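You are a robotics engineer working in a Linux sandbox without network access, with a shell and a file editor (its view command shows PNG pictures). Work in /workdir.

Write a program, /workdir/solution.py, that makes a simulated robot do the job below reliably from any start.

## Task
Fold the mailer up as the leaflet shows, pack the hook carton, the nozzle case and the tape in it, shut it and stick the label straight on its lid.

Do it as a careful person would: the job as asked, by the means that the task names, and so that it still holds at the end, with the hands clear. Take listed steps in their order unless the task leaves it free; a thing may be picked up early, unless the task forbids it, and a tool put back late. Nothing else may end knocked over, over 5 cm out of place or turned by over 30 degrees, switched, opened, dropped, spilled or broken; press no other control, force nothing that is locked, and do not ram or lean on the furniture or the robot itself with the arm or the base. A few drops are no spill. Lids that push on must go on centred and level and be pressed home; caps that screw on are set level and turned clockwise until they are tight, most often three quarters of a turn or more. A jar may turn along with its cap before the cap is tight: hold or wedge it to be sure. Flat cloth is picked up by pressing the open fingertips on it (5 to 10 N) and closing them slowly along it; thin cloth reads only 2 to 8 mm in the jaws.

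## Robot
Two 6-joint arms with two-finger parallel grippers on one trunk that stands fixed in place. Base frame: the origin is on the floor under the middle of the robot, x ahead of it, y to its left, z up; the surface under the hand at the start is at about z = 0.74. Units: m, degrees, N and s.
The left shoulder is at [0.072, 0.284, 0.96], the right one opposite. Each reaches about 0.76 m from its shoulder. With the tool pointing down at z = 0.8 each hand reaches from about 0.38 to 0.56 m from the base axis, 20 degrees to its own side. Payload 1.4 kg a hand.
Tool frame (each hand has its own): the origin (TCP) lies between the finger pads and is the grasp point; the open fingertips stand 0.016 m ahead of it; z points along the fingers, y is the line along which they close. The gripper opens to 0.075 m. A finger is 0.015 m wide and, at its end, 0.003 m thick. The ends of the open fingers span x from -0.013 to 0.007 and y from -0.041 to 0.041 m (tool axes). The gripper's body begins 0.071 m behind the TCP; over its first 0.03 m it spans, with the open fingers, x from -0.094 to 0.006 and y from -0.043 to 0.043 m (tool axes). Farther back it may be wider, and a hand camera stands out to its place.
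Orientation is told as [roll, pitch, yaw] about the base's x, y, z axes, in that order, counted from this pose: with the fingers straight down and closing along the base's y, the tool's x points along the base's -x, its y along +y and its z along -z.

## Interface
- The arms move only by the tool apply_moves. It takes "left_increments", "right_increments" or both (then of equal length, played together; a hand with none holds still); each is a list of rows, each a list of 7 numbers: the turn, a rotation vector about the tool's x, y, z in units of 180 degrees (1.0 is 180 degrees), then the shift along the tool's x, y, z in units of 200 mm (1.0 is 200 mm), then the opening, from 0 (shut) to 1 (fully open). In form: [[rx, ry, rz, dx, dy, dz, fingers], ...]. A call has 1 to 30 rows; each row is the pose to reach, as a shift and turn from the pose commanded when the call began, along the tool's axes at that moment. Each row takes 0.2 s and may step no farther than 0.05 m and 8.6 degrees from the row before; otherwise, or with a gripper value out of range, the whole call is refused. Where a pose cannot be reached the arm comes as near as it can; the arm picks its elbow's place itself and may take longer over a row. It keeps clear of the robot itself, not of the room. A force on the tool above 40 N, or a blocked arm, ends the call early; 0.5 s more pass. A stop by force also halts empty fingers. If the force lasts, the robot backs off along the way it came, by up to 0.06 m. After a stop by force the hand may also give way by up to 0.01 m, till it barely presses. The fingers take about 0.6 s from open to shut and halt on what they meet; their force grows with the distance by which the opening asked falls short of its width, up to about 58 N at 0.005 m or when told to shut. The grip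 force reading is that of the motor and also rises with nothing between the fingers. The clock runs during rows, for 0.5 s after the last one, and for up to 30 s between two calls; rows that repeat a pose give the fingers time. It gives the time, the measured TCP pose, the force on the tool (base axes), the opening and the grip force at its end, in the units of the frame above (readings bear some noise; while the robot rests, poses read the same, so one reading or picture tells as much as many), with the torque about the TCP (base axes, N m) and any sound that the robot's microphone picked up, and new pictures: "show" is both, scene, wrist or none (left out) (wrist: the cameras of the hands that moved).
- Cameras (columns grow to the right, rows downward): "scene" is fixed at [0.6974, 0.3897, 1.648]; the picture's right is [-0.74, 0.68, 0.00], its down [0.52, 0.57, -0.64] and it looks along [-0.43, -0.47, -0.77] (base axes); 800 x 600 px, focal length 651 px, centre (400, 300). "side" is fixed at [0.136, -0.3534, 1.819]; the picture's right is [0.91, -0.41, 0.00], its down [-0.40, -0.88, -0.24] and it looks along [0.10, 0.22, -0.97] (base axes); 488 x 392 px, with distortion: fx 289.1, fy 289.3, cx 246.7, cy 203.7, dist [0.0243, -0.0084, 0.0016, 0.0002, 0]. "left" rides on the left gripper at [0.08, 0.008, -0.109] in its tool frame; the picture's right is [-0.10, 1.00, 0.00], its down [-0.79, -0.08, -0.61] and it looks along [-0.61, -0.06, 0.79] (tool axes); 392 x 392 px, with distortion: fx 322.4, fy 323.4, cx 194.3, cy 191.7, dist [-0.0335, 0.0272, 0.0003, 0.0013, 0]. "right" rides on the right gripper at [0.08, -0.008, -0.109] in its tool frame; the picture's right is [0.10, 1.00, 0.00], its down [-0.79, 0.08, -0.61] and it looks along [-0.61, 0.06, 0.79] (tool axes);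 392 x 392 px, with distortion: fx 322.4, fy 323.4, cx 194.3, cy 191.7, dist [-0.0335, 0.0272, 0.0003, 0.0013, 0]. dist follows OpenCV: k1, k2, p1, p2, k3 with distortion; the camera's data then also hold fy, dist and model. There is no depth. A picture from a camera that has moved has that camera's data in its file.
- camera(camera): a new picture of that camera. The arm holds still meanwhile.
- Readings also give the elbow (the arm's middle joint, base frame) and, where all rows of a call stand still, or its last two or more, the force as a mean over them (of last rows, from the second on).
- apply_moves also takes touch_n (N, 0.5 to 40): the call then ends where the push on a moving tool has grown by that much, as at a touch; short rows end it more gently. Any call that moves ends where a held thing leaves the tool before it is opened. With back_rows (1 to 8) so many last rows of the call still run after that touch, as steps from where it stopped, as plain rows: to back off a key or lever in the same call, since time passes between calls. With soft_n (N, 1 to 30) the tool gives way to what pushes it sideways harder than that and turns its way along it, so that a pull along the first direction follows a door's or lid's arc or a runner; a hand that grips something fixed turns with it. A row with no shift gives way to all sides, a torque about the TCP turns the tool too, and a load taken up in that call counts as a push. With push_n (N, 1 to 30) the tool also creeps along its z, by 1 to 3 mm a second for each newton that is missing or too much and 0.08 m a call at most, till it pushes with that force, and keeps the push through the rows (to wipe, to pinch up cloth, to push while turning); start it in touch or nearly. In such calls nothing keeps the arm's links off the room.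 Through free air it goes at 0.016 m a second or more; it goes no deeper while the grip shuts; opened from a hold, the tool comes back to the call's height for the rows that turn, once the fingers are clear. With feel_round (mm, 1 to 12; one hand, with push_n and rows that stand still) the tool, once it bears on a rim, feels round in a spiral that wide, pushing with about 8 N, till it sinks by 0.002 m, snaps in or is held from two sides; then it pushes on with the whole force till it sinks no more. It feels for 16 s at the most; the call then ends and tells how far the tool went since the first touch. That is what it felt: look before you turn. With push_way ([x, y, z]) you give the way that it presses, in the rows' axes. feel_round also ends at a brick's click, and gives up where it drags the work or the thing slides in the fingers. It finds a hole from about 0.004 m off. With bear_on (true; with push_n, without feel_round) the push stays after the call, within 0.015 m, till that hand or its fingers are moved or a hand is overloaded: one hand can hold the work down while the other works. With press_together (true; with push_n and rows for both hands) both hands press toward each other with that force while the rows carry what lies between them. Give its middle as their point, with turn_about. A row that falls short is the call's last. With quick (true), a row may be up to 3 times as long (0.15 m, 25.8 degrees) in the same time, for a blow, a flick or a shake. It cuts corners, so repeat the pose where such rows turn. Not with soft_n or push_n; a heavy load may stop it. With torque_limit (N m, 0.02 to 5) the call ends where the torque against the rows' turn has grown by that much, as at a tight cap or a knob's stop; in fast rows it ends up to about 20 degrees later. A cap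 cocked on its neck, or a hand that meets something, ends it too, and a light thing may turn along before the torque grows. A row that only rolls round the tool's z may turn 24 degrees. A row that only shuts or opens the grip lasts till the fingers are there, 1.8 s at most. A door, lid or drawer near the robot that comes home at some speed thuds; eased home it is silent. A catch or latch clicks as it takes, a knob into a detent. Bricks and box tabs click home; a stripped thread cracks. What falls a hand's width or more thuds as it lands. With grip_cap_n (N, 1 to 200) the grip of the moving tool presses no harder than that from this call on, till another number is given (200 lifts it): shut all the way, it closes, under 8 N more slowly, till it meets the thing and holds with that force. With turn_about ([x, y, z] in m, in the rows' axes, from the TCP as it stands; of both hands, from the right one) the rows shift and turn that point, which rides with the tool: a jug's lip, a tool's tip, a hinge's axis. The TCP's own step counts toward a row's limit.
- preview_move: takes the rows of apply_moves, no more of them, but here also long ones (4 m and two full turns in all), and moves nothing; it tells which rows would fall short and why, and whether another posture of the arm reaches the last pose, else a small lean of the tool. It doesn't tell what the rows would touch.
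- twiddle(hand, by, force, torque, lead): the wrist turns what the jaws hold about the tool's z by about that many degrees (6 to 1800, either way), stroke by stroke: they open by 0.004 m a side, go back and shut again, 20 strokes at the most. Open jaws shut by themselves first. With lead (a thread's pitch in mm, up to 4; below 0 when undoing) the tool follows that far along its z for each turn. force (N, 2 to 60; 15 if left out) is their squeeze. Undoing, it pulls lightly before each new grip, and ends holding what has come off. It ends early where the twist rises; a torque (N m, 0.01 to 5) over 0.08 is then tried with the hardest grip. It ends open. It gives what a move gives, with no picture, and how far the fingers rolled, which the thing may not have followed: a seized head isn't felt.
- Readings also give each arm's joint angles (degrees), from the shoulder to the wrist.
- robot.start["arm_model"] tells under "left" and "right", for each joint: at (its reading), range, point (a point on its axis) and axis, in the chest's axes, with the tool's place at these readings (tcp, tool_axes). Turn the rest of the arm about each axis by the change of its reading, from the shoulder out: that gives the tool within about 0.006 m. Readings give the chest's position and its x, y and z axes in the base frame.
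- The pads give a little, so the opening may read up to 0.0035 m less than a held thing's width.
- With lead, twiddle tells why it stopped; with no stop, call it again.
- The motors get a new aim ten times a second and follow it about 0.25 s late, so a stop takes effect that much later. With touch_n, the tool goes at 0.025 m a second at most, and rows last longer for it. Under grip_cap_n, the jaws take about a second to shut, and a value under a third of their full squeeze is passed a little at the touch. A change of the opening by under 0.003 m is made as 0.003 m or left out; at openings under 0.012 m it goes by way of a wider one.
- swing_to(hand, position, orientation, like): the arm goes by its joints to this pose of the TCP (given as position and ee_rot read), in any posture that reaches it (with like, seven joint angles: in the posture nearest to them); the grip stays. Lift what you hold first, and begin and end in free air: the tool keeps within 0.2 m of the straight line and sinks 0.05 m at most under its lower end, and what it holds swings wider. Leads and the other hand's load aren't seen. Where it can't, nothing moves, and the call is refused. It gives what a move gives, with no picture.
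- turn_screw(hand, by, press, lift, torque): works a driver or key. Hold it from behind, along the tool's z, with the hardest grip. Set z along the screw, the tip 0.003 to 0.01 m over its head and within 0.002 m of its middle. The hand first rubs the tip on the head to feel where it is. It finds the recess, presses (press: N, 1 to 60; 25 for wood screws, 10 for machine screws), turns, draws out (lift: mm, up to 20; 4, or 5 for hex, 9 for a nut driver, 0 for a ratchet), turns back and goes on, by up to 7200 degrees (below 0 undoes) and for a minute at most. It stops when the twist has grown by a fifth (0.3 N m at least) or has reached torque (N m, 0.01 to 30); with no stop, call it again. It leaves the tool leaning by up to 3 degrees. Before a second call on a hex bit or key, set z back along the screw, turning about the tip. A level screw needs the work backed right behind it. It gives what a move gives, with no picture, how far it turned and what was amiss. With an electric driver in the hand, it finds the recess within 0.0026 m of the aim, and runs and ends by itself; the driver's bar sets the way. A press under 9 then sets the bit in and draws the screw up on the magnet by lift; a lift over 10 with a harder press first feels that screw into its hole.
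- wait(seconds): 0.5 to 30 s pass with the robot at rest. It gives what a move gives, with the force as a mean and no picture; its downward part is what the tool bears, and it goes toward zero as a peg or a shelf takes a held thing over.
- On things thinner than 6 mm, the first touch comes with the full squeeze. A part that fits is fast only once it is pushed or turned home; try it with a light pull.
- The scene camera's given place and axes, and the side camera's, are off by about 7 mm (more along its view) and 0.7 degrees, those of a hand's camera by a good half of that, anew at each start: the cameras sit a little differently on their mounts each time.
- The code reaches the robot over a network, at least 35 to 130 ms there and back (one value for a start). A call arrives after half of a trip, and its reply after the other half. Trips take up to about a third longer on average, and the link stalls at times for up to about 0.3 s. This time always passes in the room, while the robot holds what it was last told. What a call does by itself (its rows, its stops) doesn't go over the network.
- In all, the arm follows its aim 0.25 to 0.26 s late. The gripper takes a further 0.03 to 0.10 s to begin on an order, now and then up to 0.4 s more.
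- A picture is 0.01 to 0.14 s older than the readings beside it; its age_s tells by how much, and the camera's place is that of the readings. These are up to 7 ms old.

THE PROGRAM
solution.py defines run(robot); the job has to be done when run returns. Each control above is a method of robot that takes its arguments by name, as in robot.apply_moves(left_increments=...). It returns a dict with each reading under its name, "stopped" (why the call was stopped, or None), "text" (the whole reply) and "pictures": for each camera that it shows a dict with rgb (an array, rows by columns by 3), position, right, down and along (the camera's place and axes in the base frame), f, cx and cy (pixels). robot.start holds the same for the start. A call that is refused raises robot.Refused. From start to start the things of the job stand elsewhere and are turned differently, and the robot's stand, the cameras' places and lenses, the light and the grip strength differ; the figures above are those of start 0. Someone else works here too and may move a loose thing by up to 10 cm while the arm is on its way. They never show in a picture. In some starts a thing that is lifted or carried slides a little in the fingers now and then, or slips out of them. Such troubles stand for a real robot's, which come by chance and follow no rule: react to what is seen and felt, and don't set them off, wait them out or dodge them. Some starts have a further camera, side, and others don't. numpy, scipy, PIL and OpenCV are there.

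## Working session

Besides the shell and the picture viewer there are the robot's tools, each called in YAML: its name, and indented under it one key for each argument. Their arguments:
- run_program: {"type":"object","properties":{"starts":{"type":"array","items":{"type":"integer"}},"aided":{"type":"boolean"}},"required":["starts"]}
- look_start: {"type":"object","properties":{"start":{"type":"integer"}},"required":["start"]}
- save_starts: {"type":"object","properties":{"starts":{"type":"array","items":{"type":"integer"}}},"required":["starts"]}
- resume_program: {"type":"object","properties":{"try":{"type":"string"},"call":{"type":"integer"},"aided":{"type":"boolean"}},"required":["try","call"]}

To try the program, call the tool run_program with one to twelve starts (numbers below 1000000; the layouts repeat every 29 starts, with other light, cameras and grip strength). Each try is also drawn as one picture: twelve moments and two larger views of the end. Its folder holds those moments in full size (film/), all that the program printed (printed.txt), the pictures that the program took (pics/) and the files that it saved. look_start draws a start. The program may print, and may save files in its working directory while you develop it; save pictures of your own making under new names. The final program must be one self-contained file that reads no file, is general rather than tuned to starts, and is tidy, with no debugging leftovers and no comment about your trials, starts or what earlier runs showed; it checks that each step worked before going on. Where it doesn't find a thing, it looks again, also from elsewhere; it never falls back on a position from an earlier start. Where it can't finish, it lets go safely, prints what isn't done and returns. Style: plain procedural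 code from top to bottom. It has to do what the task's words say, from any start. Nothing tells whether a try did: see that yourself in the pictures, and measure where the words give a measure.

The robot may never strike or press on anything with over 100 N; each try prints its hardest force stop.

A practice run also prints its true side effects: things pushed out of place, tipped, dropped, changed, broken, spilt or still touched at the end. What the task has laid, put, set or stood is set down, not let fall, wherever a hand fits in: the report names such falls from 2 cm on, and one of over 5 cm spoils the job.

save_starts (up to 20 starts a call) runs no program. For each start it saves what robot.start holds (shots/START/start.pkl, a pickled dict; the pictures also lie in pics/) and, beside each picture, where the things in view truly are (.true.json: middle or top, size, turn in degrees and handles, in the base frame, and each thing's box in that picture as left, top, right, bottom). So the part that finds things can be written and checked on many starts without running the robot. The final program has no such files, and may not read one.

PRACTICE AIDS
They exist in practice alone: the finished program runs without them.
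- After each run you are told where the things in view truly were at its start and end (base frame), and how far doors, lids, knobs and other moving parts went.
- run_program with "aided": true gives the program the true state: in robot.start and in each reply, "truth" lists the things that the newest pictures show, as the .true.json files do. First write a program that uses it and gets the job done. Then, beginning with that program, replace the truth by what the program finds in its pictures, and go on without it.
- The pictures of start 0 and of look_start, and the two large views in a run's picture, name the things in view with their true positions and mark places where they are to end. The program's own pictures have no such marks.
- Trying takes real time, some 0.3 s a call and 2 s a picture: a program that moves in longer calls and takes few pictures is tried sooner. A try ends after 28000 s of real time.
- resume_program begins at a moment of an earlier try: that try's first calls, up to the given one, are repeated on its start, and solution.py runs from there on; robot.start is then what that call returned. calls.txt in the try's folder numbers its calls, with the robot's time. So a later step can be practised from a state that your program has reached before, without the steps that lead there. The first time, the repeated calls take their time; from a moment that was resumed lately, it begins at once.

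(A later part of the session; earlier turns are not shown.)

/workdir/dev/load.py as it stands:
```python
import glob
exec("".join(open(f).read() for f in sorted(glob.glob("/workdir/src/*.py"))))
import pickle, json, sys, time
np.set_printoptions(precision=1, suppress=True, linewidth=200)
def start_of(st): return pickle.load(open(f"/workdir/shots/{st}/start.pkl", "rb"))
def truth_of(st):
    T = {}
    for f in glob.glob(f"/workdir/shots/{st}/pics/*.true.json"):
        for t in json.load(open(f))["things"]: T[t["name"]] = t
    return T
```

run_program:
  starts: [44,45,46,47,48,49,51,52,53,67,69,72]
  aided: true

```text
start 44: the program ran to its end; ended at 933 s after 712 calls; force stops 0; side effects: none; picture: runs/128_start44/film.png
truly, at the start (base frame, m): mailer middle [0.354, -0.126, 0.741], turned -102.0 degrees; hook carton middle [0.456, -0.382, 0.752], turned 104.0 degrees; mailer inside top [0.358, -0.127, 0.743], turned -102.0 degrees; nozzle case middle [0.535, -0.368, 0.752], turned 94.0 degrees; tape middle [0.614, -0.354, 0.752], turned -80.0 degrees; label middle [0.442, 0.261, 0.815], turned -93.0 degrees; mailer right inner wall middle [0.314, -0.319, 0.741], turned to 0.0 degrees (shut 90.0, open 0.0); mailer left front ear middle [0.294, 0.003, 0.741], turned to -0.0 degrees (shut 90.0, open 0.0); mailer right wall top middle [0.321, -0.285, 0.741], turned to 0.0 degrees (shut 90.0, open 0.0); mailer right outer wall middle [0.328, -0.25, 0.741], turned to -0.0 degrees (shut 90.0, open 0.0); mailer front wall middle [0.27, -0.109, 0.741], turned to 0.0 degrees (shut 90.0, open 0.0); mailer right back ear middle [0.414, -0.255, 0.741], turned to 0.0 degrees (shut 90.0, open 0.0); mailer left outer wall middle [0.38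, -0.003, 0.741], turned to -0.0 degrees (shut 90.0, open 0.0); mailer left wall top middle [0.387, 0.032, 0.741], turned to 0.0 degrees (shut 90.0, open 0.0); mailer right front ear middle [0.247, -0.22, 0.741], turned to -0.0 degrees (shut 90.0, open 0.0); mailer left inner wall middle [0.394, 0.067, 0.741], turned to 0.0 degrees (shut 90.0, open 0.0)
truly, at the end (base frame, m): label middle [0.415, -0.086, 0.806], turned -106.0 degrees; mailer right wall top middle [0.396, -0.156, 0.807], turned to 82.0 degrees (shut 90.0, open 0.0); mailer right outer wall middle [0.395, -0.159, 0.774], turned to 89.6 degrees (shut 90.0, open 0.0); mailer right inner wall middle [0.397, -0.152, 0.775], turned to 97.3 degrees (shut 90.0, open 0.0); mailer right lid wing middle [0.399, -0.149, 0.78], turned to 89.1 degrees (shut 90.0, open 0.0); label feeder middle [0.48, 0.259, 0.777], turned -92.0 degrees; order tray middle [0.535, -0.368, 0.746], turned 100.0 degrees; mailer lid middle [0.421, -0.069, 0.804], turned to 91.5 degrees (shut 90.0, open 0.0); mailer front wall middle [0.368, -0.054, 0.774], turned to 89.3 degrees (shut 90.0, open 0.0); mailer back wall middle [0.472, -0.083, 0.774], turned to 91.1 degrees (shut 90.0, open 0.0); mailer left wall top middle [0.445, 0.018, 0.807], turned to 82.1 degrees (shut 90.0, open 0.0); mailer left outer wall middle [0.445, 0.021, 0.774], turned to 89.6 degrees (shut 90.0, open 0.0)
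truly, parts that move: mailer right inner wall turns from 90 (shut) to 0 (open) degrees: 0 at the start, -0.1 to 105.9 on the way, 97.3 at the end; mailer left front ear turns from 90 (shut) to 0 (open) degrees: -0 at the start, -0 to 140 on the way, 89.5 at the end; mailer right wall top turns from 90 (shut) to 0 (open) degrees: 0 at the start, 0 to 99.1 on the way, 82 at the end; mailer right outer wall turns from 90 (shut) to 0 (open) degrees: -0 at the start, -0 to 90.4 on the way, 89.6 at the end; mailer front wall turns from 90 (shut) to 0 (open) degrees: 0 at the start, -0.2 to 113.9 on the way, 89.3 at the end; mailer right back ear turns from 90 (shut) to 0 (open) degrees: 0 at the start, -13.3 to 134.6 on the way, 89.5 at the end; mailer left outer wall turns from 90 (shut) to 0 (open) degrees: -0 at the start, -0 to 93.1 on the way, 89.6 at the end; mailer left wall top turns from 90 (shut) to 0 (open) degrees: 0 at the start, 0 to 99.2 on the way, 82.1 at the end
1 253; 2 367; 3 448; 4 517; 5 624; 6 671; 7 712;

start 45: the program ran to its end; ended at 862 s after 663 calls; force stops 0; side effects: none; picture: runs/128_start45/film.png
truly, at the start (base frame, m): mailer middle [0.472, 0.001, 0.741], turned -95.0 degrees; hook carton middle [0.502, -0.283, 0.752], turned 1.0 degrees; mailer inside top [0.476, 0.0, 0.743], turned -95.0 degrees; nozzle case middle [0.498, -0.363, 0.752], turned -9.0 degrees; tape middle [0.494, -0.443, 0.752], turned 177.0 degrees; label middle [0.538, 0.352, 0.815], turned -83.0 degrees; mailer left front ear middle [0.397, 0.121, 0.741], turned to -0.0 degrees (shut 90.0, open 0.0); mailer front wall middle [0.387, 0.007, 0.741], turned to 0.0 degrees (shut 90.0, open 0.0); mailer right front ear middle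 [0.379, -0.106, 0.741], turned to -0.0 degrees (shut 90.0, open 0.0); mailer right inner wall middle [0.457, -0.196, 0.741], turned to 0.0 degrees (shut 90.0, open 0.0); mailer right wall top middle [0.46, -0.161, 0.741], turned to 0.0 degrees (shut 90.0, open 0.0); mailer left outer wall middle [0.483, 0.126, 0.741], turned to -0.0 degrees (shut 90.0, open 0.0); mailer right outer wall middle [0.462, -0.125, 0.741], turned to -0.0 degrees (shut 90.0, open 0.0); mailer left wall top middle [0.485, 0.162, 0.741], turned to 0.0 degrees (shut 90.0, open 0.0); mailer left inner wall middle [0.488, 0.197, 0.741], turned to 0.0 degrees (shut 90.0, open 0.0); order tray middle [0.498, -0.363, 0.746], turned -3.0 degrees
truly, at the end (base frame, m): label middle [0.418, -0.063, 0.806], turned -106.0 degrees; order tray middle [0.498, -0.363, 0.746], turned -3.0 degrees; mailer right wall top middle [0.396, -0.13, 0.807], turned to 81.1 degrees (shut 90.0, open 0.0); mailer right outer wall middle [0.395, -0.133, 0.774], turned to 89.6 degrees (shut 90.0, open 0.0); mailer right inner wall middle [0.397, -0.126, 0.776], turned to 98.2 degrees (shut 90.0, open 0.0); label feeder middle [0.576, 0.357, 0.777], turned -84.0 degrees; mailer lid middle [0.422, -0.043, 0.804], turned to 91.5 degrees (shut 90.0, open 0.0); mailer left wall top middle [0.448, 0.043, 0.807], turned to 80.4 degrees (shut 90.0, open 0.0); mailer left outer wall middle [0.449, 0.046, 0.774], turned to 89.6 degrees (shut 90.0, open 0.0); mailer front wall middle [0.37, -0.028, 0.774], turned to 89.3 degrees (shut 90.0, open 0.0)
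truly, parts that move: mailer left front ear turns from 90 (shut) to 0 (open) degrees: -0 at the start, -0 to 140.5 on the way, 89.5 at the end; mailer front wall turns from 90 (shut) to 0 (open) degrees: 0 at the start, -0.1 to 113 on the way, 89.3 at the end; mailer right front ear turns from 90 (shut) to 0 (open) degrees: -0 at the start, -1.7 to 140.7 on the way, 89.5 at the end; mailer right inner wall turns from 90 (shut) to 0 (open) degrees: 0 at the start, -0.2 to 109 on the way, 98.2 at the end; mailer right wall top turns from 90 (shut) to 0 (open) degrees: 0 at the start, -0.2 to 98.9 on the way, 81.1 at the end; mailer left outer wall turns from 90 (shut) to 0 (open) degrees: -0 at the start, -0 to 90.5 on the way, 89.6 at the end; mailer right outer wall turns from 90 (shut) to 0 (open) degrees: -0 at the start, -0 to 92 on the way, 89.6 at the end; mailer left wall top turns from 90 (shut) to 0 (open) degrees: 0 at the start, 0 to 99 on the way, 80.4 at the end
1 197; 2 313; 3 395; 4 464; 5 572; 6 621; 7 663;

start 46: the program ran to its end; ended at 882 s after 670 calls; force stops 0; side effects: none; picture: runs/128_start46/film.png
truly, at the start (base frame, m): mailer middle [0.383, 0.092, 0.741], turned -96.0 degrees; hook carton middle [0.351, -0.219, 0.752], turned 39.0 degrees; mailer inside top [0.387, 0.092, 0.743], turned -96.0 degrees; nozzle case middle [0.397, -0.285, 0.752], turned 29.0 degrees; tape middle [0.443, -0.351, 0.752], turned -145.0 degrees; label middle [0.444, 0.465, 0.815], turned -111.0 degrees; mailer front wall middle [0.297, 0.102, 0.741], turned to 0.0 degrees (shut 90.0, open 0.0); mailer right inner wall middle [0.361, -0.104, 0.741], turned to 0.0 degrees (shut 90.0, open 0.0); mailer right wall top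 middle [0.365, -0.069, 0.741], turned to 0.0 degrees (shut 90.0, open 0.0); mailer right front ear middle [0.285, -0.011, 0.741], turned to -0.0 degrees (shut 90.0, open 0.0); mailer right outer wall middle [0.369, -0.033, 0.741], turned to -0.0 degrees (shut 90.0, open 0.0); mailer left front ear middle [0.311, 0.215, 0.741], turned to -0.0 degrees (shut 90.0, open 0.0); mailer right back ear middle [0.455, -0.03, 0.741], turned to 0.0 degrees (shut 90.0, open 0.0); order tray middle [0.397, -0.285, 0.746], turned 35.0 degrees; mailer left outer wall middle [0.397, 0.217, 0.741], turned to -0.0 degrees (shut 90.0, open 0.0); mailer back wall middle [0.469, 0.083, 0.741], turned to -0.0 degrees (shut 90.0, open 0.0)
truly, at the end (base frame, m): label middle [0.399, -0.029, 0.806], turned -107.0 degrees; order tray middle [0.397, -0.285, 0.746], turned 35.0 degrees; label feeder middle [0.48, 0.451, 0.777], turned -112.0 degrees; mailer right wall top middle [0.379, -0.099, 0.807], turned to 82.6 degrees (shut 90.0, open 0.0); mailer right outer wall middle [0.378, -0.102, 0.774], turned to 89.6 degrees (shut 90.0, open 0.0); mailer right inner wall middle [0.38, -0.095, 0.775], turned to 96.7 degrees (shut 90.0, open 0.0); mailer left wall top middle [0.431, 0.074, 0.807], turned to 81.1 degrees (shut 90.0, open 0.0); mailer left outer wall middle [0.432, 0.077, 0.774], turned to 89.6 degrees (shut 90.0, open 0.0); mailer lid middle [0.405, -0.013, 0.804], turned to 91.4 degrees (shut 90.0, open 0.0); mailer front wall middle [0.353, 0.003, 0.774], turned to 89.3 degrees (shut 90.0, open 0.0)
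truly, parts that move: mailer front wall turns from 90 (shut) to 0 (open) degrees: 0 at the start, -0.8 to 112 on the way, 89.3 at the end; mailer right inner wall turns from 90 (shut) to 0 (open) degrees: 0 at the start, -0.1 to 106 on the way, 96.7 at the end; mailer right wall top turns from 90 (shut) to 0 (open) degrees: 0 at the start, -0.1 to 97.2 on the way, 82.6 at the end; mailer right front ear turns from 90 (shut) to 0 (open) degrees: -0 at the start, -0 to 137 on the way, 89.5 at the end; mailer right outer wall turns from 90 (shut) to 0 (open) degrees: -0 at the start, -0 to 90.4 on the way, 89.6 at the end; mailer left front ear turns from 90 (shut) to 0 (open) degrees: -0 at the start, -0 to 144.1 on the way, 89.5 at the end; mailer right back ear turns from 90 (shut) to 0 (open) degrees: 0 at the start, -10.5 to 132.7 on the way, 89.5 at the end; mailer left outer wall turns from 90 (shut) to 0 (open) degrees: -0 at the start, -0 to 91.2 on the way, 89.6 at the end
1 204; 2 318; 3 399; 4 468; 5 575; 6 624; 7 670;

start 47: the program ran to its end; ended at 891 s after 633 calls; force stops 0; side effects: none; picture: runs/128_start47/film.png
truly, at the start (base frame, m): mailer middle [0.365, 0.036, 0.741], turned -95.0 degrees; hook carton middle [0.368, -0.311, 0.752], turned 99.0 degrees; mailer inside top [0.369, 0.036, 0.743], turned -95.0 degrees; nozzle case middle [0.447, -0.304, 0.752], turned 89.0 degrees; tape middle [0.527, -0.296, 0.752], turned -85.0 degrees; label middle [0.45, 0.412, 0.815], turned -84.0 degrees; mailer left front ear middle [0.29, 0.156, 0.741], turned to -0.0 degrees (shut 90.0, open 0.0); mailer left outer wall middle [0.375, 0.161, 0.741], turned to -0.0 degrees (shut 90.0, open 0.0); mailer front wall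 middle [0.279, 0.043, 0.741], turned to 0.0 degrees (shut 90.0, open 0.0); mailer left wall top middle [0.378, 0.197, 0.741], turned to 0.0 degrees (shut 90.0, open 0.0); mailer left inner wall middle [0.381, 0.232, 0.741], turned to 0.0 degrees (shut 90.0, open 0.0); mailer left back ear middle [0.459, 0.142, 0.741], turned to 0.0 degrees (shut 90.0, open 0.0); mailer back wall middle [0.451, 0.029, 0.741], turned to -0.0 degrees (shut 90.0, open 0.0); mailer right front ear middle [0.271, -0.07, 0.741], turned to -0.0 degrees (shut 90.0, open 0.0); mailer right outer wall middle [0.354, -0.09, 0.741], turned to -0.0 degrees (shut 90.0, open 0.0); mailer left lid wing middle [0.545, 0.127, 0.741], turned to 0.0 degrees (shut 90.0, open 0.0)
truly, at the end (base frame, m): mailer middle [0.427, -0.017, 0.741], turned -106.0 degrees; mailer inside top [0.43, -0.019, 0.743], turned -106.0 degrees; nozzle case middle [0.433, -0.012, 0.751], turned -15.0 degrees; tape middle [0.42, -0.069, 0.751], turned -102.0 degrees; label middle [0.422, -0.036, 0.806], turned -106.0 degrees; label feeder middle [0.488, 0.417, 0.777], turned -84.0 degrees; order tray middle [0.447, -0.303, 0.746], turned 95.0 degrees; mailer right wall top middle [0.401, -0.104, 0.807], turned to 81.7 degrees (shut 90.0, open 0.0); mailer right outer wall middle [0.4, -0.107, 0.774], turned to 89.6 degrees (shut 90.0, open 0.0); mailer right front ear middle [0.372, -0.095, 0.773], turned to 89.5 degrees (shut 90.0, open 0.0); mailer right inner wall middle [0.402, -0.1, 0.776], turned to 97.6 degrees (shut 90.0, open 0.0); mailer right lid wing middle [0.405, -0.097, 0.78], turned to 89.1 degrees (shut 90.0, open 0.0); mailer right back ear middle [0.429, -0.112, 0.772], turned to 89.5 degrees (shut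 90.0, open 0.0); mailer left front ear middle [0.423, 0.078, 0.773], turned to 89.5 degrees (shut 90.0, open 0.0); mailer left wall top middle [0.452, 0.069, 0.807], turned to 80.7 degrees (shut 90.0, open 0.0); mailer left outer wall middle [0.453, 0.072, 0.774], turned to 89.6 degrees (shut 90.0, open 0.0)
truly, parts that move: mailer left front ear turns from 90 (shut) to 0 (open) degrees: -0 at the start, -0 to 142.5 on the way, 89.5 at the end; mailer left outer wall turns from 90 (shut) to 0 (open) degrees: -0 at the start, -0 to 90.4 on the way, 89.6 at the end; mailer front wall turns from 90 (shut) to 0 (open) degrees: 0 at the start, -0.1 to 113.2 on the way, 89.3 at the end; mailer left wall top turns from 90 (shut) to 0 (open) degrees: 0 at the start, 0 to 99 on the way, 80.7 at the end; mailer left inner wall turns from 90 (shut) to 0 (open) degrees: 0 at the start, 0 to 108.8 on the way, 98.6 at the end; mailer left back ear turns from 90 (shut) to 0 (open) degrees: 0 at the start, 0 to 137.3 on the way, 89.5 at the end; mailer back wall turns from 90 (shut) to 0 (open) degrees: -0 at the start, -0.1 to 139.3 on the way, 91.1 at the end; mailer right front ear turns from 90 (shut) to 0 (open) degrees: -0 at the start, -0 to 140.4 on the way, 89.5 at the end
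1 185; 2 291; 3 369; 4 449; 5 547; 6 595; 7 633;

start 48: the program ran to its end; ended at 939 s after 711 calls; force stops 0; side effects: none; picture: runs/128_start48/film.png
truly, at the start (base frame, m): mailer middle [0.329, 0.043, 0.741], turned -76.0 degrees; hook carton middle [0.501, -0.29, 0.752], turned -64.0 degrees; mailer inside top [0.333, 0.044, 0.743], turned -76.0 degrees; nozzle case middle [0.427, -0.32, 0.752], turned -74.0 degrees; tape middle [0.353, -0.35, 0.752], turned 112.0 degrees; label middle [0.382, 0.388, 0.815], turned -98.0 degrees; mailer left outer wall middle [0.299, 0.165, 0.741], turned to -0.0 degrees (shut 90.0, open 0.0); mailer front wall middle [0.246, 0.022, 0.741], turned to 0.0 degrees (shut 90.0, open 0.0); mailer back wall middle [0.414, 0.064, 0.741], turned to -0.0 degrees (shut 90.0, open 0.0); mailer left front ear middle [0.219, 0.133, 0.741], turned to -0.0 degrees (shut 90.0, open 0.0); mailer left back ear middle [0.384, 0.174, 0.741], turned to 0.0 degrees (shut 90.0, open 0.0); mailer left wall top middle [0.29, 0.2, 0.741], turned to 0.0 degrees (shut 90.0, open 0.0); mailer left inner wall middle [0.282, 0.234, 0.741], turned to 0.0 degrees (shut 90.0, open 0.0); mailer right outer wall middle [0.36, -0.079, 0.741], turned to -0.0 degrees (shut 90.0, open 0.0); mailer lid middle [0.496, 0.085, 0.741], turned to -0.0 degrees (shut 90.0, open 0.0); mailer left lid wing middle [0.47, 0.187, 0.741], turned to 0.0 degrees (shut 90.0, open 0.0)
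truly, at the end (base frame, m): label middle [0.413, -0.045, 0.806], turned -106.0 degrees; label feeder middle [0.42, 0.383, 0.777], turned -99.0 degrees; order tray middle [0.427, -0.32, 0.746], turned -68.0 degrees; mailer right wall top middle [0.391, -0.115, 0.807], turned to 82.3 degrees (shut 90.0, open 0.0); mailer right outer wall middle [0.39, -0.118, 0.774], turned to 89.6 degrees (shut 90.0, open 0.0); mailer right inner wall middle [0.392, -0.111, 0.775], turned to 97.0 degrees (shut 90.0, open 0.0); mailer left wall top middle [0.442, 0.058, 0.807], turned to 80.4 degrees (shut 90.0, open 0.0); mailer left outer wall middle [0.443, 0.061, 0.774], turned to 89.6 degrees (shut 90.0, open 0.0); mailer lid middle [0.417, -0.028, 0.804], turned to 91.5 degrees (shut 90.0, open 0.0); mailer front wall middle [0.364, -0.013, 0.774], turned to 89.3 degrees (shut 90.0, open 0.0)
truly, parts that move: mailer left outer wall turns from 90 (shut) to 0 (open) degrees: -0 at the start, -0 to 92.5 on the way, 89.6 at the end; mailer front wall turns from 90 (shut) to 0 (open) degrees: 0 at the start, -0.1 to 113.2 on the way, 89.3 at the end; mailer back wall turns from 90 (shut) to 0 (open) degrees: -0 at the start, -0.1 to 139.3 on the way, 91.1 at the end; mailer left front ear turns from 90 (shut) to 0 (open) degrees: -0 at the start, -0 to 139.8 on the way, 89.5 at the end; mailer left back ear turns from 90 (shut) to 0 (open) degrees: 0 at the start, -1.3 to 136 on the way, 89.5 at the end; mailer left wall top turns from 90 (shut) to 0 (open) degrees: 0 at the start, 0 to 99.1 on the way, 80.4 at the end; mailer left inner wall turns from 90 (shut) to 0 (open) degrees: 0 at the start, 0 to 111.3 on the way, 98.9 at the end; mailer right outer wall turns from 90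 (shut) to 0 (open) degrees: -0 at the start, -0 to 91 on the way, 89.6 at the end
1 244; 2 356; 3 441; 4 514; 5 621; 6 671; 7 711;

start 49: the program ran to its end; ended at 903 s after 645 calls; force stops 0; side effects: none; picture: runs/128_start49/film.png
truly, at the start (base frame, m): mailer middle [0.327, -0.063, 0.741], turned -77.0 degrees; hook carton middle [0.44, -0.4, 0.752], turned -91.0 degrees; mailer inside top [0.331, -0.062, 0.743], turned -77.0 degrees; nozzle case middle [0.36, -0.393, 0.752], turned -101.0 degrees; tape middle [0.281, -0.386, 0.752], turned 85.0 degrees; label middle [0.33, 0.31, 0.815], turned -101.0 degrees; order tray middle [0.36, -0.393, 0.746], turned -95.0 degrees; mailer left outer wall middle [0.298, 0.06, 0.741], turned to -0.0 degrees (shut 90.0, open 0.0); mailer left front ear middle [0.218, 0.028, 0.741], turned to -0.0 degrees (shut 90.0, open 0.0); mailer left wall top middle [0.289, 0.095, 0.741], turned to 0.0 degrees (shut 90.0, open 0.0); mailer front wall middle [0.243, -0.083, 0.741], turned to 0.0 degrees (shut 90.0, open 0.0); mailer right inner wall middle [0.373, -0.255, 0.741], turned to 0.0 degrees (shut 90.0, open 0.0); mailer left inner wall middle [0.281, 0.129, 0.741], turned to 0.0 degrees (shut 90.0, open 0.0); mailer left back ear middle [0.383, 0.068, 0.741], turned to 0.0 degrees (shut 90.0, open 0.0); mailer right wall top middle [0.365, -0.22, 0.741], turned to 0.0 degrees (shut 90.0, open 0.0); mailer back wall middle [0.411, -0.043, 0.741], turned to -0.0 degrees (shut 90.0, open 0.0)
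truly, at the end (base frame, m): label middle [0.413, -0.096, 0.806], turned -107.0 degrees; label feeder middle [0.37, 0.304, 0.777], turned -102.0 degrees; order tray middle [0.36, -0.393, 0.746], turned -95.0 degrees; mailer right wall top middle [0.394, -0.163, 0.807], turned to 81.2 degrees (shut 90.0, open 0.0); mailer right outer wall middle [0.393, -0.166, 0.774], turned to 89.6 degrees (shut 90.0, open 0.0); mailer right inner wall middle [0.395, -0.159, 0.776], turned to 98.1 degrees (shut 90.0, open 0.0); mailer right lid wing middle [0.398, -0.156, 0.78], turned to 89.1 degrees (shut 90.0, open 0.0); mailer lid middle [0.419, -0.076, 0.804], turned to 91.5 degrees (shut 90.0, open 0.0); mailer front wall middle [0.367, -0.061, 0.774], turned to 89.3 degrees (shut 90.0, open 0.0); mailer back wall middle [0.47, -0.091, 0.774], turned to 91.1 degrees (shut 90.0, open 0.0); mailer left wall top middle [0.444, 0.011, 0.807], turned to 81.1 degrees (shut 90.0, open 0.0); mailer left outer wall middle [0.445, 0.014, 0.774], turned to 89.6 degrees (shut 90.0, open 0.0); mailer left inner wall middle [0.443, 0.007, 0.776], turned to 98.2 degrees (shut 90.0, open 0.0)
truly, parts that move: mailer left outer wall turns from 90 (shut) to 0 (open) degrees: -0 at the start, -0 to 91.9 on the way, 89.6 at the end; mailer left front ear turns from 90 (shut) to 0 (open) degrees: -0 at the start, -0 to 139 on the way, 89.5 at the end; mailer left wall top turns from 90 (shut) to 0 (open) degrees: 0 at the start, 0 to 99.2 on the way, 81.1 at the end; mailer front wall turns from 90 (shut) to 0 (open) degrees: 0 at the start, -0.1 to 113.9 on the way, 89.3 at the end; mailer right inner wall turns from 90 (shut) to 0 (open) degrees: 0 at the start, -0.1 to 107.9 on the way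, 98.1 at the end; mailer left inner wall turns from 90 (shut) to 0 (open) degrees: 0 at the start, 0 to 109.8 on the way, 98.2 at the end; mailer left back ear turns from 90 (shut) to 0 (open) degrees: 0 at the start, -1.1 to 134.1 on the way, 89.5 at the end; mailer right wall top turns from 90 (shut) to 0 (open) degrees: 0 at the start, 0 to 99.1 on the way, 81.2 at the end
1 185; 2 300; 3 382; 4 451; 5 558; 6 606; 7 645;

start 51: the program ran to its end; ended at 851 s after 649 calls; force stops 0; side effects: none; picture: runs/128_start51/film.png
truly, at the start (base frame, m): mailer middle [0.434, 0.075, 0.741], turned -85.0 degrees; hook carton middle [0.64, -0.216, 0.752], turned -39.0 degrees; mailer inside top [0.438, 0.075, 0.743], turned -85.0 degrees; nozzle case middle [0.585, -0.275, 0.752], turned -49.0 degrees; tape middle [0.53, -0.333, 0.752], turned 137.0 degrees; label middle [0.414, 0.471, 0.815], turned -95.0 degrees; label feeder middle [0.451, 0.468, 0.777], turned -95.0 degrees; mailer left inner wall middle [0.418, 0.271, 0.741], turned to 0.0 degrees (shut 90.0, open 0.0); mailer left wall top middle [0.421, 0.236, 0.741], turned to 0.0 degrees (shut 90.0, open 0.0); mailer left front ear middle [0.34, 0.181, 0.741], turned to -0.0 degrees (shut 90.0, open 0.0); mailer left outer wall middle [0.423, 0.2, 0.741], turned to -0.0 degrees (shut 90.0, open 0.0)
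truly, at the end (base frame, m): label middle [0.413, -0.039, 0.806], turned -108.0 degrees; label feeder middle [0.452, 0.469, 0.777], turned -96.0 degrees; mailer right outer wall middle [0.39, -0.11, 0.774], turned to 89.6 degrees (shut 90.0, open 0.0); mailer left wall top middle [0.446, 0.065, 0.807], turned to 81.8 degrees (shut 90.0, open 0.0); order tray middle [0.585, -0.275, 0.746], turned -43.0 degrees; mailer left outer wall middle [0.447, 0.068, 0.774], turned to 89.6 degrees (shut 90.0, open 0.0); mailer lid middle [0.419, -0.021, 0.804], turned to 91.5 degrees (shut 90.0, open 0.0); mailer front wall middle [0.366, -0.005, 0.774], turned to 89.3 degrees (shut 90.0, open 0.0)
truly, parts that move: mailer left inner wall turns from 90 (shut) to 0 (open) degrees: 0 at the start, 0 to 107.9 on the way, 97.5 at the end; mailer left wall top turns from 90 (shut) to 0 (open) degrees: 0 at the start, 0 to 99 on the way, 81.8 at the end; mailer left front ear turns from 90 (shut) to 0 (open) degrees: -0 at the start, -0 to 142.9 on the way, 89.5 at the end; mailer left outer wall turns from 90 (shut) to 0 (open) degrees: -0 at the start, -0 to 90.4 on the way, 89.6 at the end; mailer left back ear turns from 90 (shut) to 0 (open) degrees: 0 at the start, 0 to 133.4 on the way, 89.5 at the end; mailer right inner wall turns from 90 (shut) to 0 (open) degrees: 0 at the start, -0.1 to 108.2 on the way, 95.8 at the end; mailer front wall turns from 90 (shut) to 0 (open) degrees: 0 at the start, -0.4 to 112.4 on the way, 89.3 at the end; mailer right wall top turns from 90 (shut) to 0 (open) degrees: 0 at the start, 0 to 98.8 on the way, 83.5 at the end
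1 187; 2 303; 3 387; 4 452; 5 560; 6 609; 7 649;

start 52: the program ran to its end; ended at 844 s after 605 calls; force stops 0; side effects: none; picture: runs/128_start52/film.png
truly, at the start (base frame, m): mailer middle [0.306, 0.07, 0.741], turned -89.0 degrees; hook carton middle [0.439, -0.322, 0.752], turned 88.0 degrees; mailer inside top [0.31, 0.07, 0.743], turned -89.0 degrees; nozzle case middle [0.518, -0.33, 0.752], turned 78.0 degrees; tape middle [0.598, -0.338, 0.752], turned -96.0 degrees; label middle [0.335, 0.407, 0.815], turned -71.0 degrees; mailer front wall middle [0.22, 0.068, 0.741], turned to 0.0 degrees (shut 90.0, open 0.0); mailer right front ear middle [0.223, -0.046, 0.741], turned to -0.0 degrees (shut 90.0, open 0.0); mailer right outer wall middle [0.309, -0.056, 0.741], turned to -0.0 degrees (shut 90.0, open 0.0); mailer back wall middle [0.393, 0.071, 0.741], turned to -0.0 degrees (shut 90.0, open 0.0); mailer left front ear middle [0.218, 0.182, 0.741], turned to -0.0 degrees (shut 90.0, open 0.0); mailer left outer wall middle [0.303, 0.196, 0.741], turned to -0.0 degrees (shut 90.0, open 0.0); mailer right wall top middle [0.309, -0.092, 0.741], turned to 0.0 degrees (shut 90.0, open 0.0); mailer right back ear middle [0.393, -0.042, 0.741], turned to 0.0 degrees (shut 90.0, open 0.0); mailer left back ear middle [0.389, 0.185, 0.741], turned to 0.0 degrees (shut 90.0, open 0.0); mailer left wall top middle [0.303, 0.231, 0.741], turned to 0.0 degrees (shut 90.0, open 0.0)
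truly, at the end (base frame, m): label middle [0.411, -0.045, 0.806], turned -107.0 degrees; label feeder middle [0.373, 0.421, 0.777], turned -72.0 degrees; order tray middle [0.518, -0.33, 0.746], turned 84.0 degrees; mailer right wall top middle [0.388, -0.114, 0.807], turned to 83.7 degrees (shut 90.0, open 0.0); mailer right outer wall middle [0.387, -0.117, 0.774], turned to 89.6 degrees (shut 90.0, open 0.0); mailer right inner wall middle [0.389, -0.11, 0.775], turned to 95.7 degrees (shut 90.0, open 0.0); mailer right lid wing middle [0.392, -0.107, 0.78], turned to 89.1 degrees (shut 90.0, open 0.0); mailer left wall top middle [0.442, 0.059, 0.807], turned to 81.7 degrees (shut 90.0, open 0.0); mailer left outer wall middle [0.443, 0.062, 0.774], turned to 89.6 degrees (shut 90.0, open 0.0); mailer left lid wing middle [0.441, 0.051, 0.78], turned to 89.1 degrees (shut 90.0, open 0.0); mailer lid middle [0.415, -0.028, 0.804], turned to 91.4 degrees (shut 90.0, open 0.0); mailer front wall middle [0.363, -0.011, 0.774], turned to 89.3 degrees (shut 90.0, open 0.0); mailer tuck flap middle [0.366, -0.012, 0.773], turned to 88.1 degrees (shut 90.0, open 0.0); mailer back wall middle [0.466, -0.044, 0.774], turned to 91.1 degrees (shut 90.0, open 0.0)
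truly, parts that move: mailer front wall turns from 90 (shut) to 0 (open) degrees: 0 at the start, -0.4 to 111.3 on the way, 89.3 at the end; mailer right front ear turns from 90 (shut) to 0 (open) degrees: -0 at the start, -0 to 138.8 on the way, 89.5 at the end; mailer right outer wall turns from 90 (shut) to 0 (open) degrees: -0 at the start, -0 to 90.4 on the way, 89.6 at the end; mailer back wall turns from 90 (shut) to 0 (open) degrees: -0 at the start, -0 to 138.8 on the way, 91.1 at the end; mailer left front ear turns from 90 (shut) to 0 (open) degrees: -0 at the start, -0 to 142.7 on the way, 89.5 at the end; mailer left outer wall turns from 90 (shut) to 0 (open) degrees: -0 at the start, -0 to 90.6 on the way, 89.6 at the end; mailer right wall top turns from 90 (shut) to 0 (open) degrees: 0 at the start, -0.2 to 99.2 on the way, 83.7 at the end; mailer right back ear turns from 90 (shut) to 0 (open) degrees: 0 at the start, -12.7 to 132.8 on the way, 89.5 at the end
1 131; 2 247; 3 328; 4 408; 5 515; 6 564; 7 605;

start 53: the program ran to its end; ended at 905 s after 653 calls; force stops 0; side effects: none; picture: runs/128_start53/film.png
truly, at the start (base frame, m): mailer middle [0.354, -0.053, 0.741], turned -110.0 degrees; hook carton middle [0.34, -0.386, 0.752], turned 97.0 degrees; mailer inside top [0.358, -0.055, 0.743], turned -110.0 degrees; nozzle case middle [0.42, -0.382, 0.752], turned 87.0 degrees; tape middle [0.5, -0.378, 0.752], turned -87.0 degrees; label middle [0.428, 0.386, 0.815], turned -114.0 degrees; mailer front wall middle [0.273, -0.024, 0.741], turned to 0.0 degrees (shut 90.0, open 0.0); mailer left front ear middle [0.312, 0.082, 0.741], turned to -0.0 degrees (shut 90.0, open 0.0); mailer left outer wall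 middle [0.396, 0.065, 0.741], turned to -0.0 degrees (shut 90.0, open 0.0); mailer right front ear middle [0.235, -0.132, 0.741], turned to -0.0 degrees (shut 90.0, open 0.0); mailer right inner wall middle [0.288, -0.239, 0.741], turned to 0.0 degrees (shut 90.0, open 0.0); mailer right wall top middle [0.299, -0.206, 0.741], turned to 0.0 degrees (shut 90.0, open 0.0); mailer right outer wall middle [0.311, -0.172, 0.741], turned to -0.0 degrees (shut 90.0, open 0.0); mailer left wall top middle [0.409, 0.099, 0.741], turned to 0.0 degrees (shut 90.0, open 0.0); mailer right back ear middle [0.396, -0.189, 0.741], turned to 0.0 degrees (shut 90.0, open 0.0); mailer back wall middle [0.436, -0.083, 0.741], turned to -0.0 degrees (shut 90.0, open 0.0)
truly, at the end (base frame, m): mailer middle [0.418, -0.051, 0.741], turned -106.0 degrees; hook carton middle [0.443, -0.003, 0.751], turned 165.0 degrees; mailer inside top [0.422, -0.052, 0.743], turned -106.0 degrees; nozzle case middle [0.428, -0.046, 0.751], turned -15.0 degrees; tape middle [0.413, -0.101, 0.751], turned -94.0 degrees; label middle [0.414, -0.065, 0.806], turned -106.0 degrees; order tray middle [0.42, -0.382, 0.746], turned 93.0 degrees; label feeder middle [0.463, 0.371, 0.777], turned -114.0 degrees; mailer right wall top middle [0.393, -0.138, 0.807], turned to 82.0 degrees (shut 90.0, open 0.0); mailer right outer wall middle [0.392, -0.141, 0.774], turned to 89.6 degrees (shut 90.0, open 0.0); mailer right front ear middle [0.364, -0.129, 0.773], turned to 89.5 degrees (shut 90.0, open 0.0); mailer right inner wall middle [0.394, -0.134, 0.775], turned to 97.3 degrees (shut 90.0, open 0.0); mailer right lid wing middle [0.397, -0.13, 0.78], turned to 89.1 degrees (shut 90.0, open 0.0); mailer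 right back ear middle [0.422, -0.145, 0.772], turned to 89.5 degrees (shut 90.0, open 0.0); mailer lid middle [0.418, -0.051, 0.804], turned to 91.5 degrees (shut 90.0, open 0.0); mailer front wall middle [0.366, -0.036, 0.774], turned to 89.3 degrees (shut 90.0, open 0.0)
truly, parts that move: mailer front wall turns from 90 (shut) to 0 (open) degrees: 0 at the start, -0.5 to 111.6 on the way, 89.3 at the end; mailer left front ear turns from 90 (shut) to 0 (open) degrees: -0 at the start, -0 to 142.2 on the way, 89.5 at the end; mailer left outer wall turns from 90 (shut) to 0 (open) degrees: -0 at the start, -0 to 92.3 on the way, 89.6 at the end; mailer right front ear turns from 90 (shut) to 0 (open) degrees: -0 at the start, -0 to 141.4 on the way, 89.5 at the end; mailer right inner wall turns from 90 (shut) to 0 (open) degrees: 0 at the start, 0 to 106.3 on the way, 97.3 at the end; mailer right wall top turns from 90 (shut) to 0 (open) degrees: 0 at the start, 0 to 99 on the way, 82 at the end; mailer right outer wall turns from 90 (shut) to 0 (open) degrees: -0 at the start, -0 to 91.6 on the way, 89.6 at the end; mailer left wall top turns from 90 (shut) to 0 (open) degrees: 0 at the start, 0 to 99.1 on the way, 81.1 at the end
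1 228; 2 331; 3 407; 4 470; 5 568; 6 615; 7 653;

start 67: the program ran to its end; ended at 18 s after 17 calls; force stops 0; side effects: none; picture: runs/128_start67/film.png
truly, at the start (base frame, m): mailer middle [0.456, -0.051, 0.741], turned -86.0 degrees; hook carton middle [0.54, -0.325, 0.752], turned 17.0 degrees; mailer inside top [0.46, -0.05, 0.743], turned -86.0 degrees; nozzle case middle [0.559, -0.403, 0.752], turned 7.0 degrees; tape middle [0.578, -0.481, 0.752], turned -167.0 degrees; label middle [0.523, 0.37, 0.815], turned -92.0 degrees; mailer left front ear middle [0.363, 0.056, 0.741], turned to -0.0 degrees (shut 90.0, open 0.0); mailer front wall middle [0.37, -0.057, 0.741], turned to 0.0 degrees (shut 90.0, open 0.0); mailer left outer wall middle [0.447, 0.075, 0.741], turned to -0.0 degrees (shut 90.0, open 0.0); mailer left wall top middle [0.444, 0.111, 0.741], turned to 0.0 degrees (shut 90.0, open 0.0); mailer left inner wall middle [0.441, 0.146, 0.741], turned to 0.0 degrees (shut 90.0, open 0.0); mailer right front ear middle [0.38, -0.171, 0.741], turned to -0.0 degrees (shut 90.0, open 0.0); mailer left back ear middle [0.532, 0.069, 0.741], turned to 0.0 degrees (shut 90.0, open 0.0); mailer back wall middle [0.543, -0.044, 0.741], turned to -0.0 degrees (shut 90.0, open 0.0); mailer right outer wall middle [0.466, -0.176, 0.741], turned to -0.0 degrees (shut 90.0, open 0.0); mailer right wall top middle [0.469, -0.212, 0.741], turned to 0.0 degrees (shut 90.0, open 0.0)
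truly, at the end (base frame, m): mailer middle [0.456, -0.051, 0.741], turned -86.0 degrees; hook carton middle [0.54, -0.325, 0.752], turned 17.0 degrees; mailer inside top [0.46, -0.05, 0.743], turned -86.0 degrees; nozzle case middle [0.559, -0.403, 0.752], turned 7.0 degrees; tape middle [0.578, -0.481, 0.752], turned -167.0 degrees; label middle [0.523, 0.37, 0.815], turned -92.0 degrees; mailer front wall middle [0.37, -0.057, 0.741], turned to 0.0 degrees (shut 90.0, open 0.0); mailer right front ear middle [0.38, -0.171, 0.741], turned to -0.0 degrees (shut 90.0, open 0.0); mailer left front ear middle [0.363, 0.056, 0.741], turned to -0.0 degrees (shut 90.0, open 0.0); label feeder middle [0.561, 0.368, 0.777], turned -92.0 degrees; mailer right outer wall middle [0.466, -0.176, 0.741], turned to -0.0 degrees (shut 90.0, open 0.0); mailer left inner wall middle [0.441, 0.146, 0.741], turned to 0.0 degrees (shut 90.0, open 0.0); mailer right wall top middle [0.469, -0.212, 0.741], turned to 0.0 degrees (shut 90.0, open 0.0); mailer left outer wall middle [0.447, 0.075, 0.741], turned to -0.0 degrees (shut 90.0, open 0.0); mailer right inner wall middle [0.471, -0.247, 0.741], turned to 0.0 degrees (shut 90.0, open 0.0); mailer left wall top middle [0.444, 0.111, 0.741], turned to 0.0 degrees (shut 90.0, open 0.0)
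truly, parts that move: mailer left front ear turns from 90 (shut) to 0 (open) degrees: -0 at the start, -0 to -0 on the way, -0 at the end; mailer front wall turns from 90 (shut) to 0 (open) degrees: 0 at the start, 0 to 0 on the way, 0 at the end; mailer left outer wall turns from 90 (shut) to 0 (open) degrees: -0 at the start, -0 to -0 on the way, -0 at the end; mailer left wall top turns from 90 (shut) to 0 (open) degrees: 0 at the start, 0 to 0 on the way, 0 at the end; mailer left inner wall turns from 90 (shut) to 0 (open) degrees: 0 at the start, 0 to 0 on the way, 0 at the end; mailer right front ear turns from 90 (shut) to 0 (open) degrees: -0 at the start, -0 to -0 on the way, -0 at the end; mailer left back ear turns from 90 (shut) to 0 (open) degrees: 0 at the start, 0 to 0 on the way, 0 at the end; mailer back wall turns from 90 (shut) to 0 (open) degrees: -0 at the start, -0 to -0 on the way, -0 at the end
FAILED the nozzle case is not found

start 69: the program ran to its end; ended at 911 s after 699 calls; force stops 0; side effects: none; picture: runs/128_start69/film.png
truly, at the start (base frame, m): mailer middle [0.293, 0.022, 0.741], turned -94.0 degrees; hook carton middle [0.491, -0.251, 0.752], turned -42.0 degrees; mailer inside top [0.297, 0.022, 0.743], turned -94.0 degrees; nozzle case middle [0.433, -0.307, 0.752], turned -52.0 degrees; tape middle [0.376, -0.363, 0.752], turned 134.0 degrees; label middle [0.305, 0.425, 0.815], turned -92.0 degrees; order tray middle [0.433, -0.307, 0.746], turned -46.0 degrees; mailer right inner wall middle [0.278, -0.174, 0.741], turned to 0.0 degrees (shut 90.0, open 0.0); mailer front wall middle [0.207, 0.029, 0.741], turned to 0.0 degrees (shut 90.0, open 0.0); mailer right wall top middle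 [0.281, -0.139, 0.741], turned to 0.0 degrees (shut 90.0, open 0.0); mailer right back ear middle [0.369, -0.098, 0.741], turned to 0.0 degrees (shut 90.0, open 0.0); mailer left front ear middle [0.217, 0.142, 0.741], turned to -0.0 degrees (shut 90.0, open 0.0); mailer left outer wall middle [0.303, 0.148, 0.741], turned to -0.0 degrees (shut 90.0, open 0.0); mailer back wall middle [0.38, 0.016, 0.741], turned to -0.0 degrees (shut 90.0, open 0.0); mailer right outer wall middle [0.283, -0.103, 0.741], turned to -0.0 degrees (shut 90.0, open 0.0); mailer right lid wing middle [0.456, -0.097, 0.741], turned to 0.0 degrees (shut 90.0, open 0.0)
truly, at the end (base frame, m): label middle [0.412, -0.023, 0.806], turned -105.0 degrees; label feeder middle [0.344, 0.425, 0.777], turned -93.0 degrees; order tray middle [0.433, -0.307, 0.746], turned -46.0 degrees; mailer right outer wall middle [0.392, -0.098, 0.774], turned to 89.7 degrees (shut 90.0, open 0.0); mailer left wall top middle [0.439, 0.079, 0.807], turned to 81.2 degrees (shut 90.0, open 0.0); mailer left outer wall middle [0.44, 0.082, 0.774], turned to 89.6 degrees (shut 90.0, open 0.0); mailer lid middle [0.416, -0.008, 0.804], turned to 91.5 degrees (shut 90.0, open 0.0)
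truly, parts that move: mailer right inner wall turns from 90 (shut) to 0 (open) degrees: 0 at the start, -6.5 to 116.2 on the way, 99.1 at the end; mailer front wall turns from 90 (shut) to 0 (open) degrees: 0 at the start, -0.4 to 111 on the way, 89.3 at the end; mailer right wall top turns from 90 (shut) to 0 (open) degrees: 0 at the start, -0.1 to 110.3 on the way, 80.2 at the end; mailer right back ear turns from 90 (shut) to 0 (open) degrees: 0 at the start, -12.8 to 137.9 on the way, 89.5 at the end; mailer left front ear turns from 90 (shut) to 0 (open) degrees: -0 at the start, -0 to 139.1 on the way, 89.5 at the end; mailer left outer wall turns from 90 (shut) to 0 (open) degrees: -0 at the start, -0 to 90.5 on the way, 89.6 at the end; mailer back wall turns from 90 (shut) to 0 (open) degrees: -0 at the start, -0 to 139.1 on the way, 91.1 at the end; mailer right outer wall turns from 90 (shut) to 0 (open) degrees: -0 at the start, -0 to 90.4 on the way, 89.7 at the end
1 206; 2 320; 3 421; 4 502; 5 609; 6 657; 7 699;

start 72: the program ran to its end; ended at 839 s after 628 calls; force stops 0; side effects: none; picture: runs/128_start72/film.png
truly, at the start (base frame, m): mailer middle [0.421, 0.048, 0.741], turned -89.0 degrees; hook carton middle [0.571, -0.367, 0.752], turned -148.0 degrees; mailer inside top [0.425, 0.048, 0.743], turned -89.0 degrees; nozzle case middle [0.534, -0.296, 0.752], turned -158.0 degrees; tape middle [0.496, -0.226, 0.752], turned 28.0 degrees; label middle [0.444, 0.428, 0.815], turned -87.0 degrees; mailer left front ear middle [0.335, 0.161, 0.741], turned to -0.0 degrees (shut 90.0, open 0.0); mailer front wall middle [0.335, 0.047, 0.741], turned to 0.0 degrees (shut 90.0, open 0.0); mailer left outer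 wall middle [0.42, 0.174, 0.741], turned to -0.0 degrees (shut 90.0, open 0.0); mailer left wall top middle [0.419, 0.21, 0.741], turned to 0.0 degrees (shut 90.0, open 0.0); mailer left inner wall middle [0.419, 0.245, 0.741], turned to 0.0 degrees (shut 90.0, open 0.0); mailer right front ear middle [0.338, -0.067, 0.741], turned to -0.0 degrees (shut 90.0, open 0.0); mailer left back ear middle [0.505, 0.163, 0.741], turned to 0.0 degrees (shut 90.0, open 0.0); mailer back wall middle [0.508, 0.049, 0.741], turned to -0.0 degrees (shut 90.0, open 0.0); mailer right outer wall middle [0.423, -0.078, 0.741], turned to -0.0 degrees (shut 90.0, open 0.0); mailer right wall top middle [0.423, -0.114, 0.741], turned to 0.0 degrees (shut 90.0, open 0.0)
truly, at the end (base frame, m): label middle [0.419, -0.04, 0.806], turned -106.0 degrees; label feeder middle [0.483, 0.431, 0.777], turned -87.0 degrees; mailer right wall top middle [0.398, -0.108, 0.807], turned to 82.0 degrees (shut 90.0, open 0.0); order tray middle [0.534, -0.296, 0.746], turned -152.0 degrees; mailer right outer wall middle [0.397, -0.111, 0.774], turned to 89.6 degrees (shut 90.0, open 0.0); mailer right inner wall middle [0.399, -0.104, 0.775], turned to 97.3 degrees (shut 90.0, open 0.0); mailer left wall top middle [0.45, 0.065, 0.807], turned to 80.6 degrees (shut 90.0, open 0.0); mailer left outer wall middle [0.451, 0.068, 0.774], turned to 89.6 degrees (shut 90.0, open 0.0); mailer left lid wing middle [0.449, 0.057, 0.78], turned to 89.1 degrees (shut 90.0, open 0.0); mailer lid middle [0.424, -0.022, 0.804], turned to 91.5 degrees (shut 90.0, open 0.0); mailer front wall middle [0.372, -0.006, 0.774], turned to 89.3 degrees (shut 90.0, open 0.0)
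truly, parts that move: mailer left front ear turns from 90 (shut) to 0 (open) degrees: -0 at the start, -0.6 to 140.6 on the way, 89.5 at the end; mailer front wall turns from 90 (shut) to 0 (open) degrees: 0 at the start, -0.1 to 115.9 on the way, 89.3 at the end; mailer left outer wall turns from 90 (shut) to 0 (open) degrees: -0 at the start, -0 to 92.7 on the way, 89.6 at the end; mailer left wall top turns from 90 (shut) to 0 (open) degrees: 0 at the start, 0 to 99 on the way, 80.6 at the end; mailer left inner wall turns from 90 (shut) to 0 (open) degrees: 0 at the start, 0 to 111.5 on the way, 98.7 at the end; mailer right front ear turns from 90 (shut) to 0 (open) degrees: -0 at the start, -0 to 140.9 on the way, 89.5 at the end; mailer left back ear turns from 90 (shut) to 0 (open) degrees: 0 at the start, 0 to 134.2 on the way, 89.5 at the end; mailer back wall turns from 90 (shut) to 0 (open) degrees: -0 at the start, -0 to 138.5 on the way, 91.1 at the end
1 168; 2 281; 3 363; 4 432; 5 539; 6 589; 7 628;
```

```bash
cd /workdir; cp -r src src_128; cat runs/128_start67/out.txt; grep -l "NO SIDE" runs/128_*/out.txt; python3 dev/show.py 128_start67; for s in 44 45 46 47 48 49 51 52 53 69 72; do echo "== $s"; grep -E "STOP|ROOM|wide|FAILED" runs/128_start$s/out.txt | cut -c1-100; grep -c "^squeezed [lr] " runs/128_start$s/out.txt | tr '\n' ' '; grep -c "^astride" runs/128_start$s/out.txt | tr '\n' ' ';  grep -c "^gripped" runs/128_start$s/out.txt | tr '\n' ' '; grep -c "^lift" runs/128_start$s/out.txt | tr '\n' ' '; grep -c "^dragged l" runs/128_start$s/out.txt| tr '\n' ' '; grep "items" runs/128_start$s/out.txt | tail -1;  grep -A1 "^home" runs/128_start$s/out.txt | tail -1 | cut -c1-120; grep "TRUE label" runs/128_start$s/out.txt | tail -1; done
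```

```text
NO SIDE
blank 0.84 [455. -60.   6.]
search hook carton 0.00
search hook carton 0.76
search nozzle case 0.04
search nozzle case 0.44
search nozzle case 0.03
search nozzle case 0.04
search nozzle case 0.22
FAILED the nozzle case is not found
runs/128_start47/out.txt
runs/128_start53/out.txt
runs/128_start67/out.txt
[(0, '', 'scene'), (1, '', 'right'), (2, '', 'scene'), (3, '', 'right'), (4, '', 'scene'), (5, '', 'right'), (6, '', 'scene'), (7, '', 'right'), (8, '', 'scene'), (9, '', 'right'), (10, '', 'scene')]
== 44
2 2 3 2 4   items  hook 9 50 11 y1 t0 nozz 10 -4 11 y0 t0 tape 1 -51 11 y-78 t0
     r tip [-47.1   2.2  63.1] lag [5.9 2.2 5. ] rot [ 0.6 -1.8 -0.1] F [-2.  -1.1  9.8] op 46.0 
    TRUE label [  0.9 -18.    0. ] yaw -0 tilt 3 z [64. 68.] lid 91.5
== 45
2 2 3 2 2   items  hook 15 52 11 y0 t0 nozz 12 7 11 y-1 t0 tape 9 -51 11 y12 t0
     r tip [-47.6   2.2  62. ] lag [5.4 2.2 6.2] rot [ 0.3 -1.8 -0.3] F [-0.9 -0.4 11.2] op 44.5 
    TRUE label [  2.8 -20.7   0. ] yaw 1 tilt 3 z [64. 68.] lid 91.5
== 46
2 2 3 2 3   items  hook 15 50 11 y1 t0 nozz 16 5 11 y-1 t0 tape 9 -53 11 y44 t0
     r tip [-48.9   2.4  61.8] lag [4.  2.4 7. ] rot [ 0.1 -1.4 -0. ] F [-0.4 -0.3 10.5] op 44.6 
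    TRUE label [  0.7 -17.2   0. ] yaw -0 tilt 3 z [64. 68.] lid 91.4
== 47
STOP stopped in row 2 (right hand): the held thing left the tool; the comma
4 2 4 2 3   items  hook 6 51 11 y2 t0 nozz 5 6 11 y2 t0 tape 7 -52 11 y-86 t0
     r tip [-47.2   2.9  62. ] lag [5.7 2.9 7.1] rot [ 0.5 -1.8 -0.1] F [-0.7 -0.4 11.5] op 45.3 
    TRUE label [  2.3 -19.2   0. ] yaw 0 tilt 3 z [64. 68.] lid 91.5
== 48
STOP out of reach
4 2 3 2 4   items  hook 10 51 11 y1 t0 nozz 5 7 11 y1 t0 tape 9 -52 11 y-55 t0
     r tip [-45.8   1.3  61.9] lag [7.1 1.3 5.4] rot [ 0.2 -1.6 -0.3] F [-1.9 -3.  11.1] op 43.8 
    TRUE label [  2.7 -17.    0. ] yaw 0 tilt 2 z [64. 68.] lid 91.5
== 49
2 2 3 2 2   items  hook 11 53 11 y-3 t0 nozz 6 9 11 y-3 t0 tape 4 -50 11 y-33 t0
     r tip [-46.3   3.4  63.1] lag [6.6 3.4 5.6] rot [ 0.5 -2.   0.1] F [ 0.5  0.  12.6] op 44.9 
    TRUE label [  0.5 -20.2   0. ] yaw -1 tilt 3 z [64. 68.] lid 91.5
== 51
STOP stopped in row 7 (right hand): the held thing left the tool; the comma
3 2 3 2 2   items  hook 11 52 11 y2 t0 nozz -15 6 11 y4 t0 tape 7 -51 11 y-42 t0
     r tip [-47.2   1.4  62. ] lag [5.7 1.4 6.4] rot [ 0.1 -1.6  0. ] F [-0.4  0.6 11.7] op 45.1 
    TRUE label [  1.2 -18.8   0. ] yaw -0 tilt 3 z [64. 68.] lid 91.5
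== 52
2 2 4 2 0   items  hook 14 52 11 y-1 t0 nozz 13 6 11 y-4 t0 tape 6 -49 11 y88 t0
     r tip [-47.6   1.9  61.5] lag [5.4 1.9 6.8] rot [ 0.4 -1.4  0.1] F [-1.2 -1.1 12.4] op 46.2 
    TRUE label [  3.1 -18.2   0. ] yaw 1 tilt 3 z [64. 68.] lid 91.4
== 53
2 2 3 2 4   items  hook 11 51 11 y0 t0 nozz 7 7 11 y0 t0 tape 6 -51 11 y-79 t0
     r tip [-48.1   2.   62.9] lag [4.8 2.  6.4] rot [ 0.5 -1.7 -0.1] F [-0.5  0.8 12.1] op 45.7 
    TRUE label [  1.1 -14.9   0. ] yaw -0 tilt 3 z [64. 68.] lid 91.5
== 69
4 3 3 2 2   items  hook 11 50 11 y1 t0 nozz 12 -0 11 y0 t0 tape 7 -50 11 y-32 t0
     r tip [-47.    1.3  63. ] lag [5.9 1.3 5.5] rot [ 0.2 -1.5 -0.1] F [ 0.1  1.1 10. ] op 45.9 
    TRUE label [  1.1 -15.2   0. ] yaw 0 tilt 3 z [64. 68.] lid 91.5
== 72
3 2 3 2 1   items  hook 13 51 11 y-2 t0 nozz 10 6 11 y-4 t0 tape 5 -50 11 y19 t0
     r tip [-47.4   2.1  61.5] lag [5.5 2.1 6.8] rot [ 0.  -1.6  0.1] F [ 0.2 -0.2 11.5] op 45.5 
    TRUE label [  2.2 -18.8   0. ] yaw 1 tilt 3 z [64. 68.] lid 91.5
```

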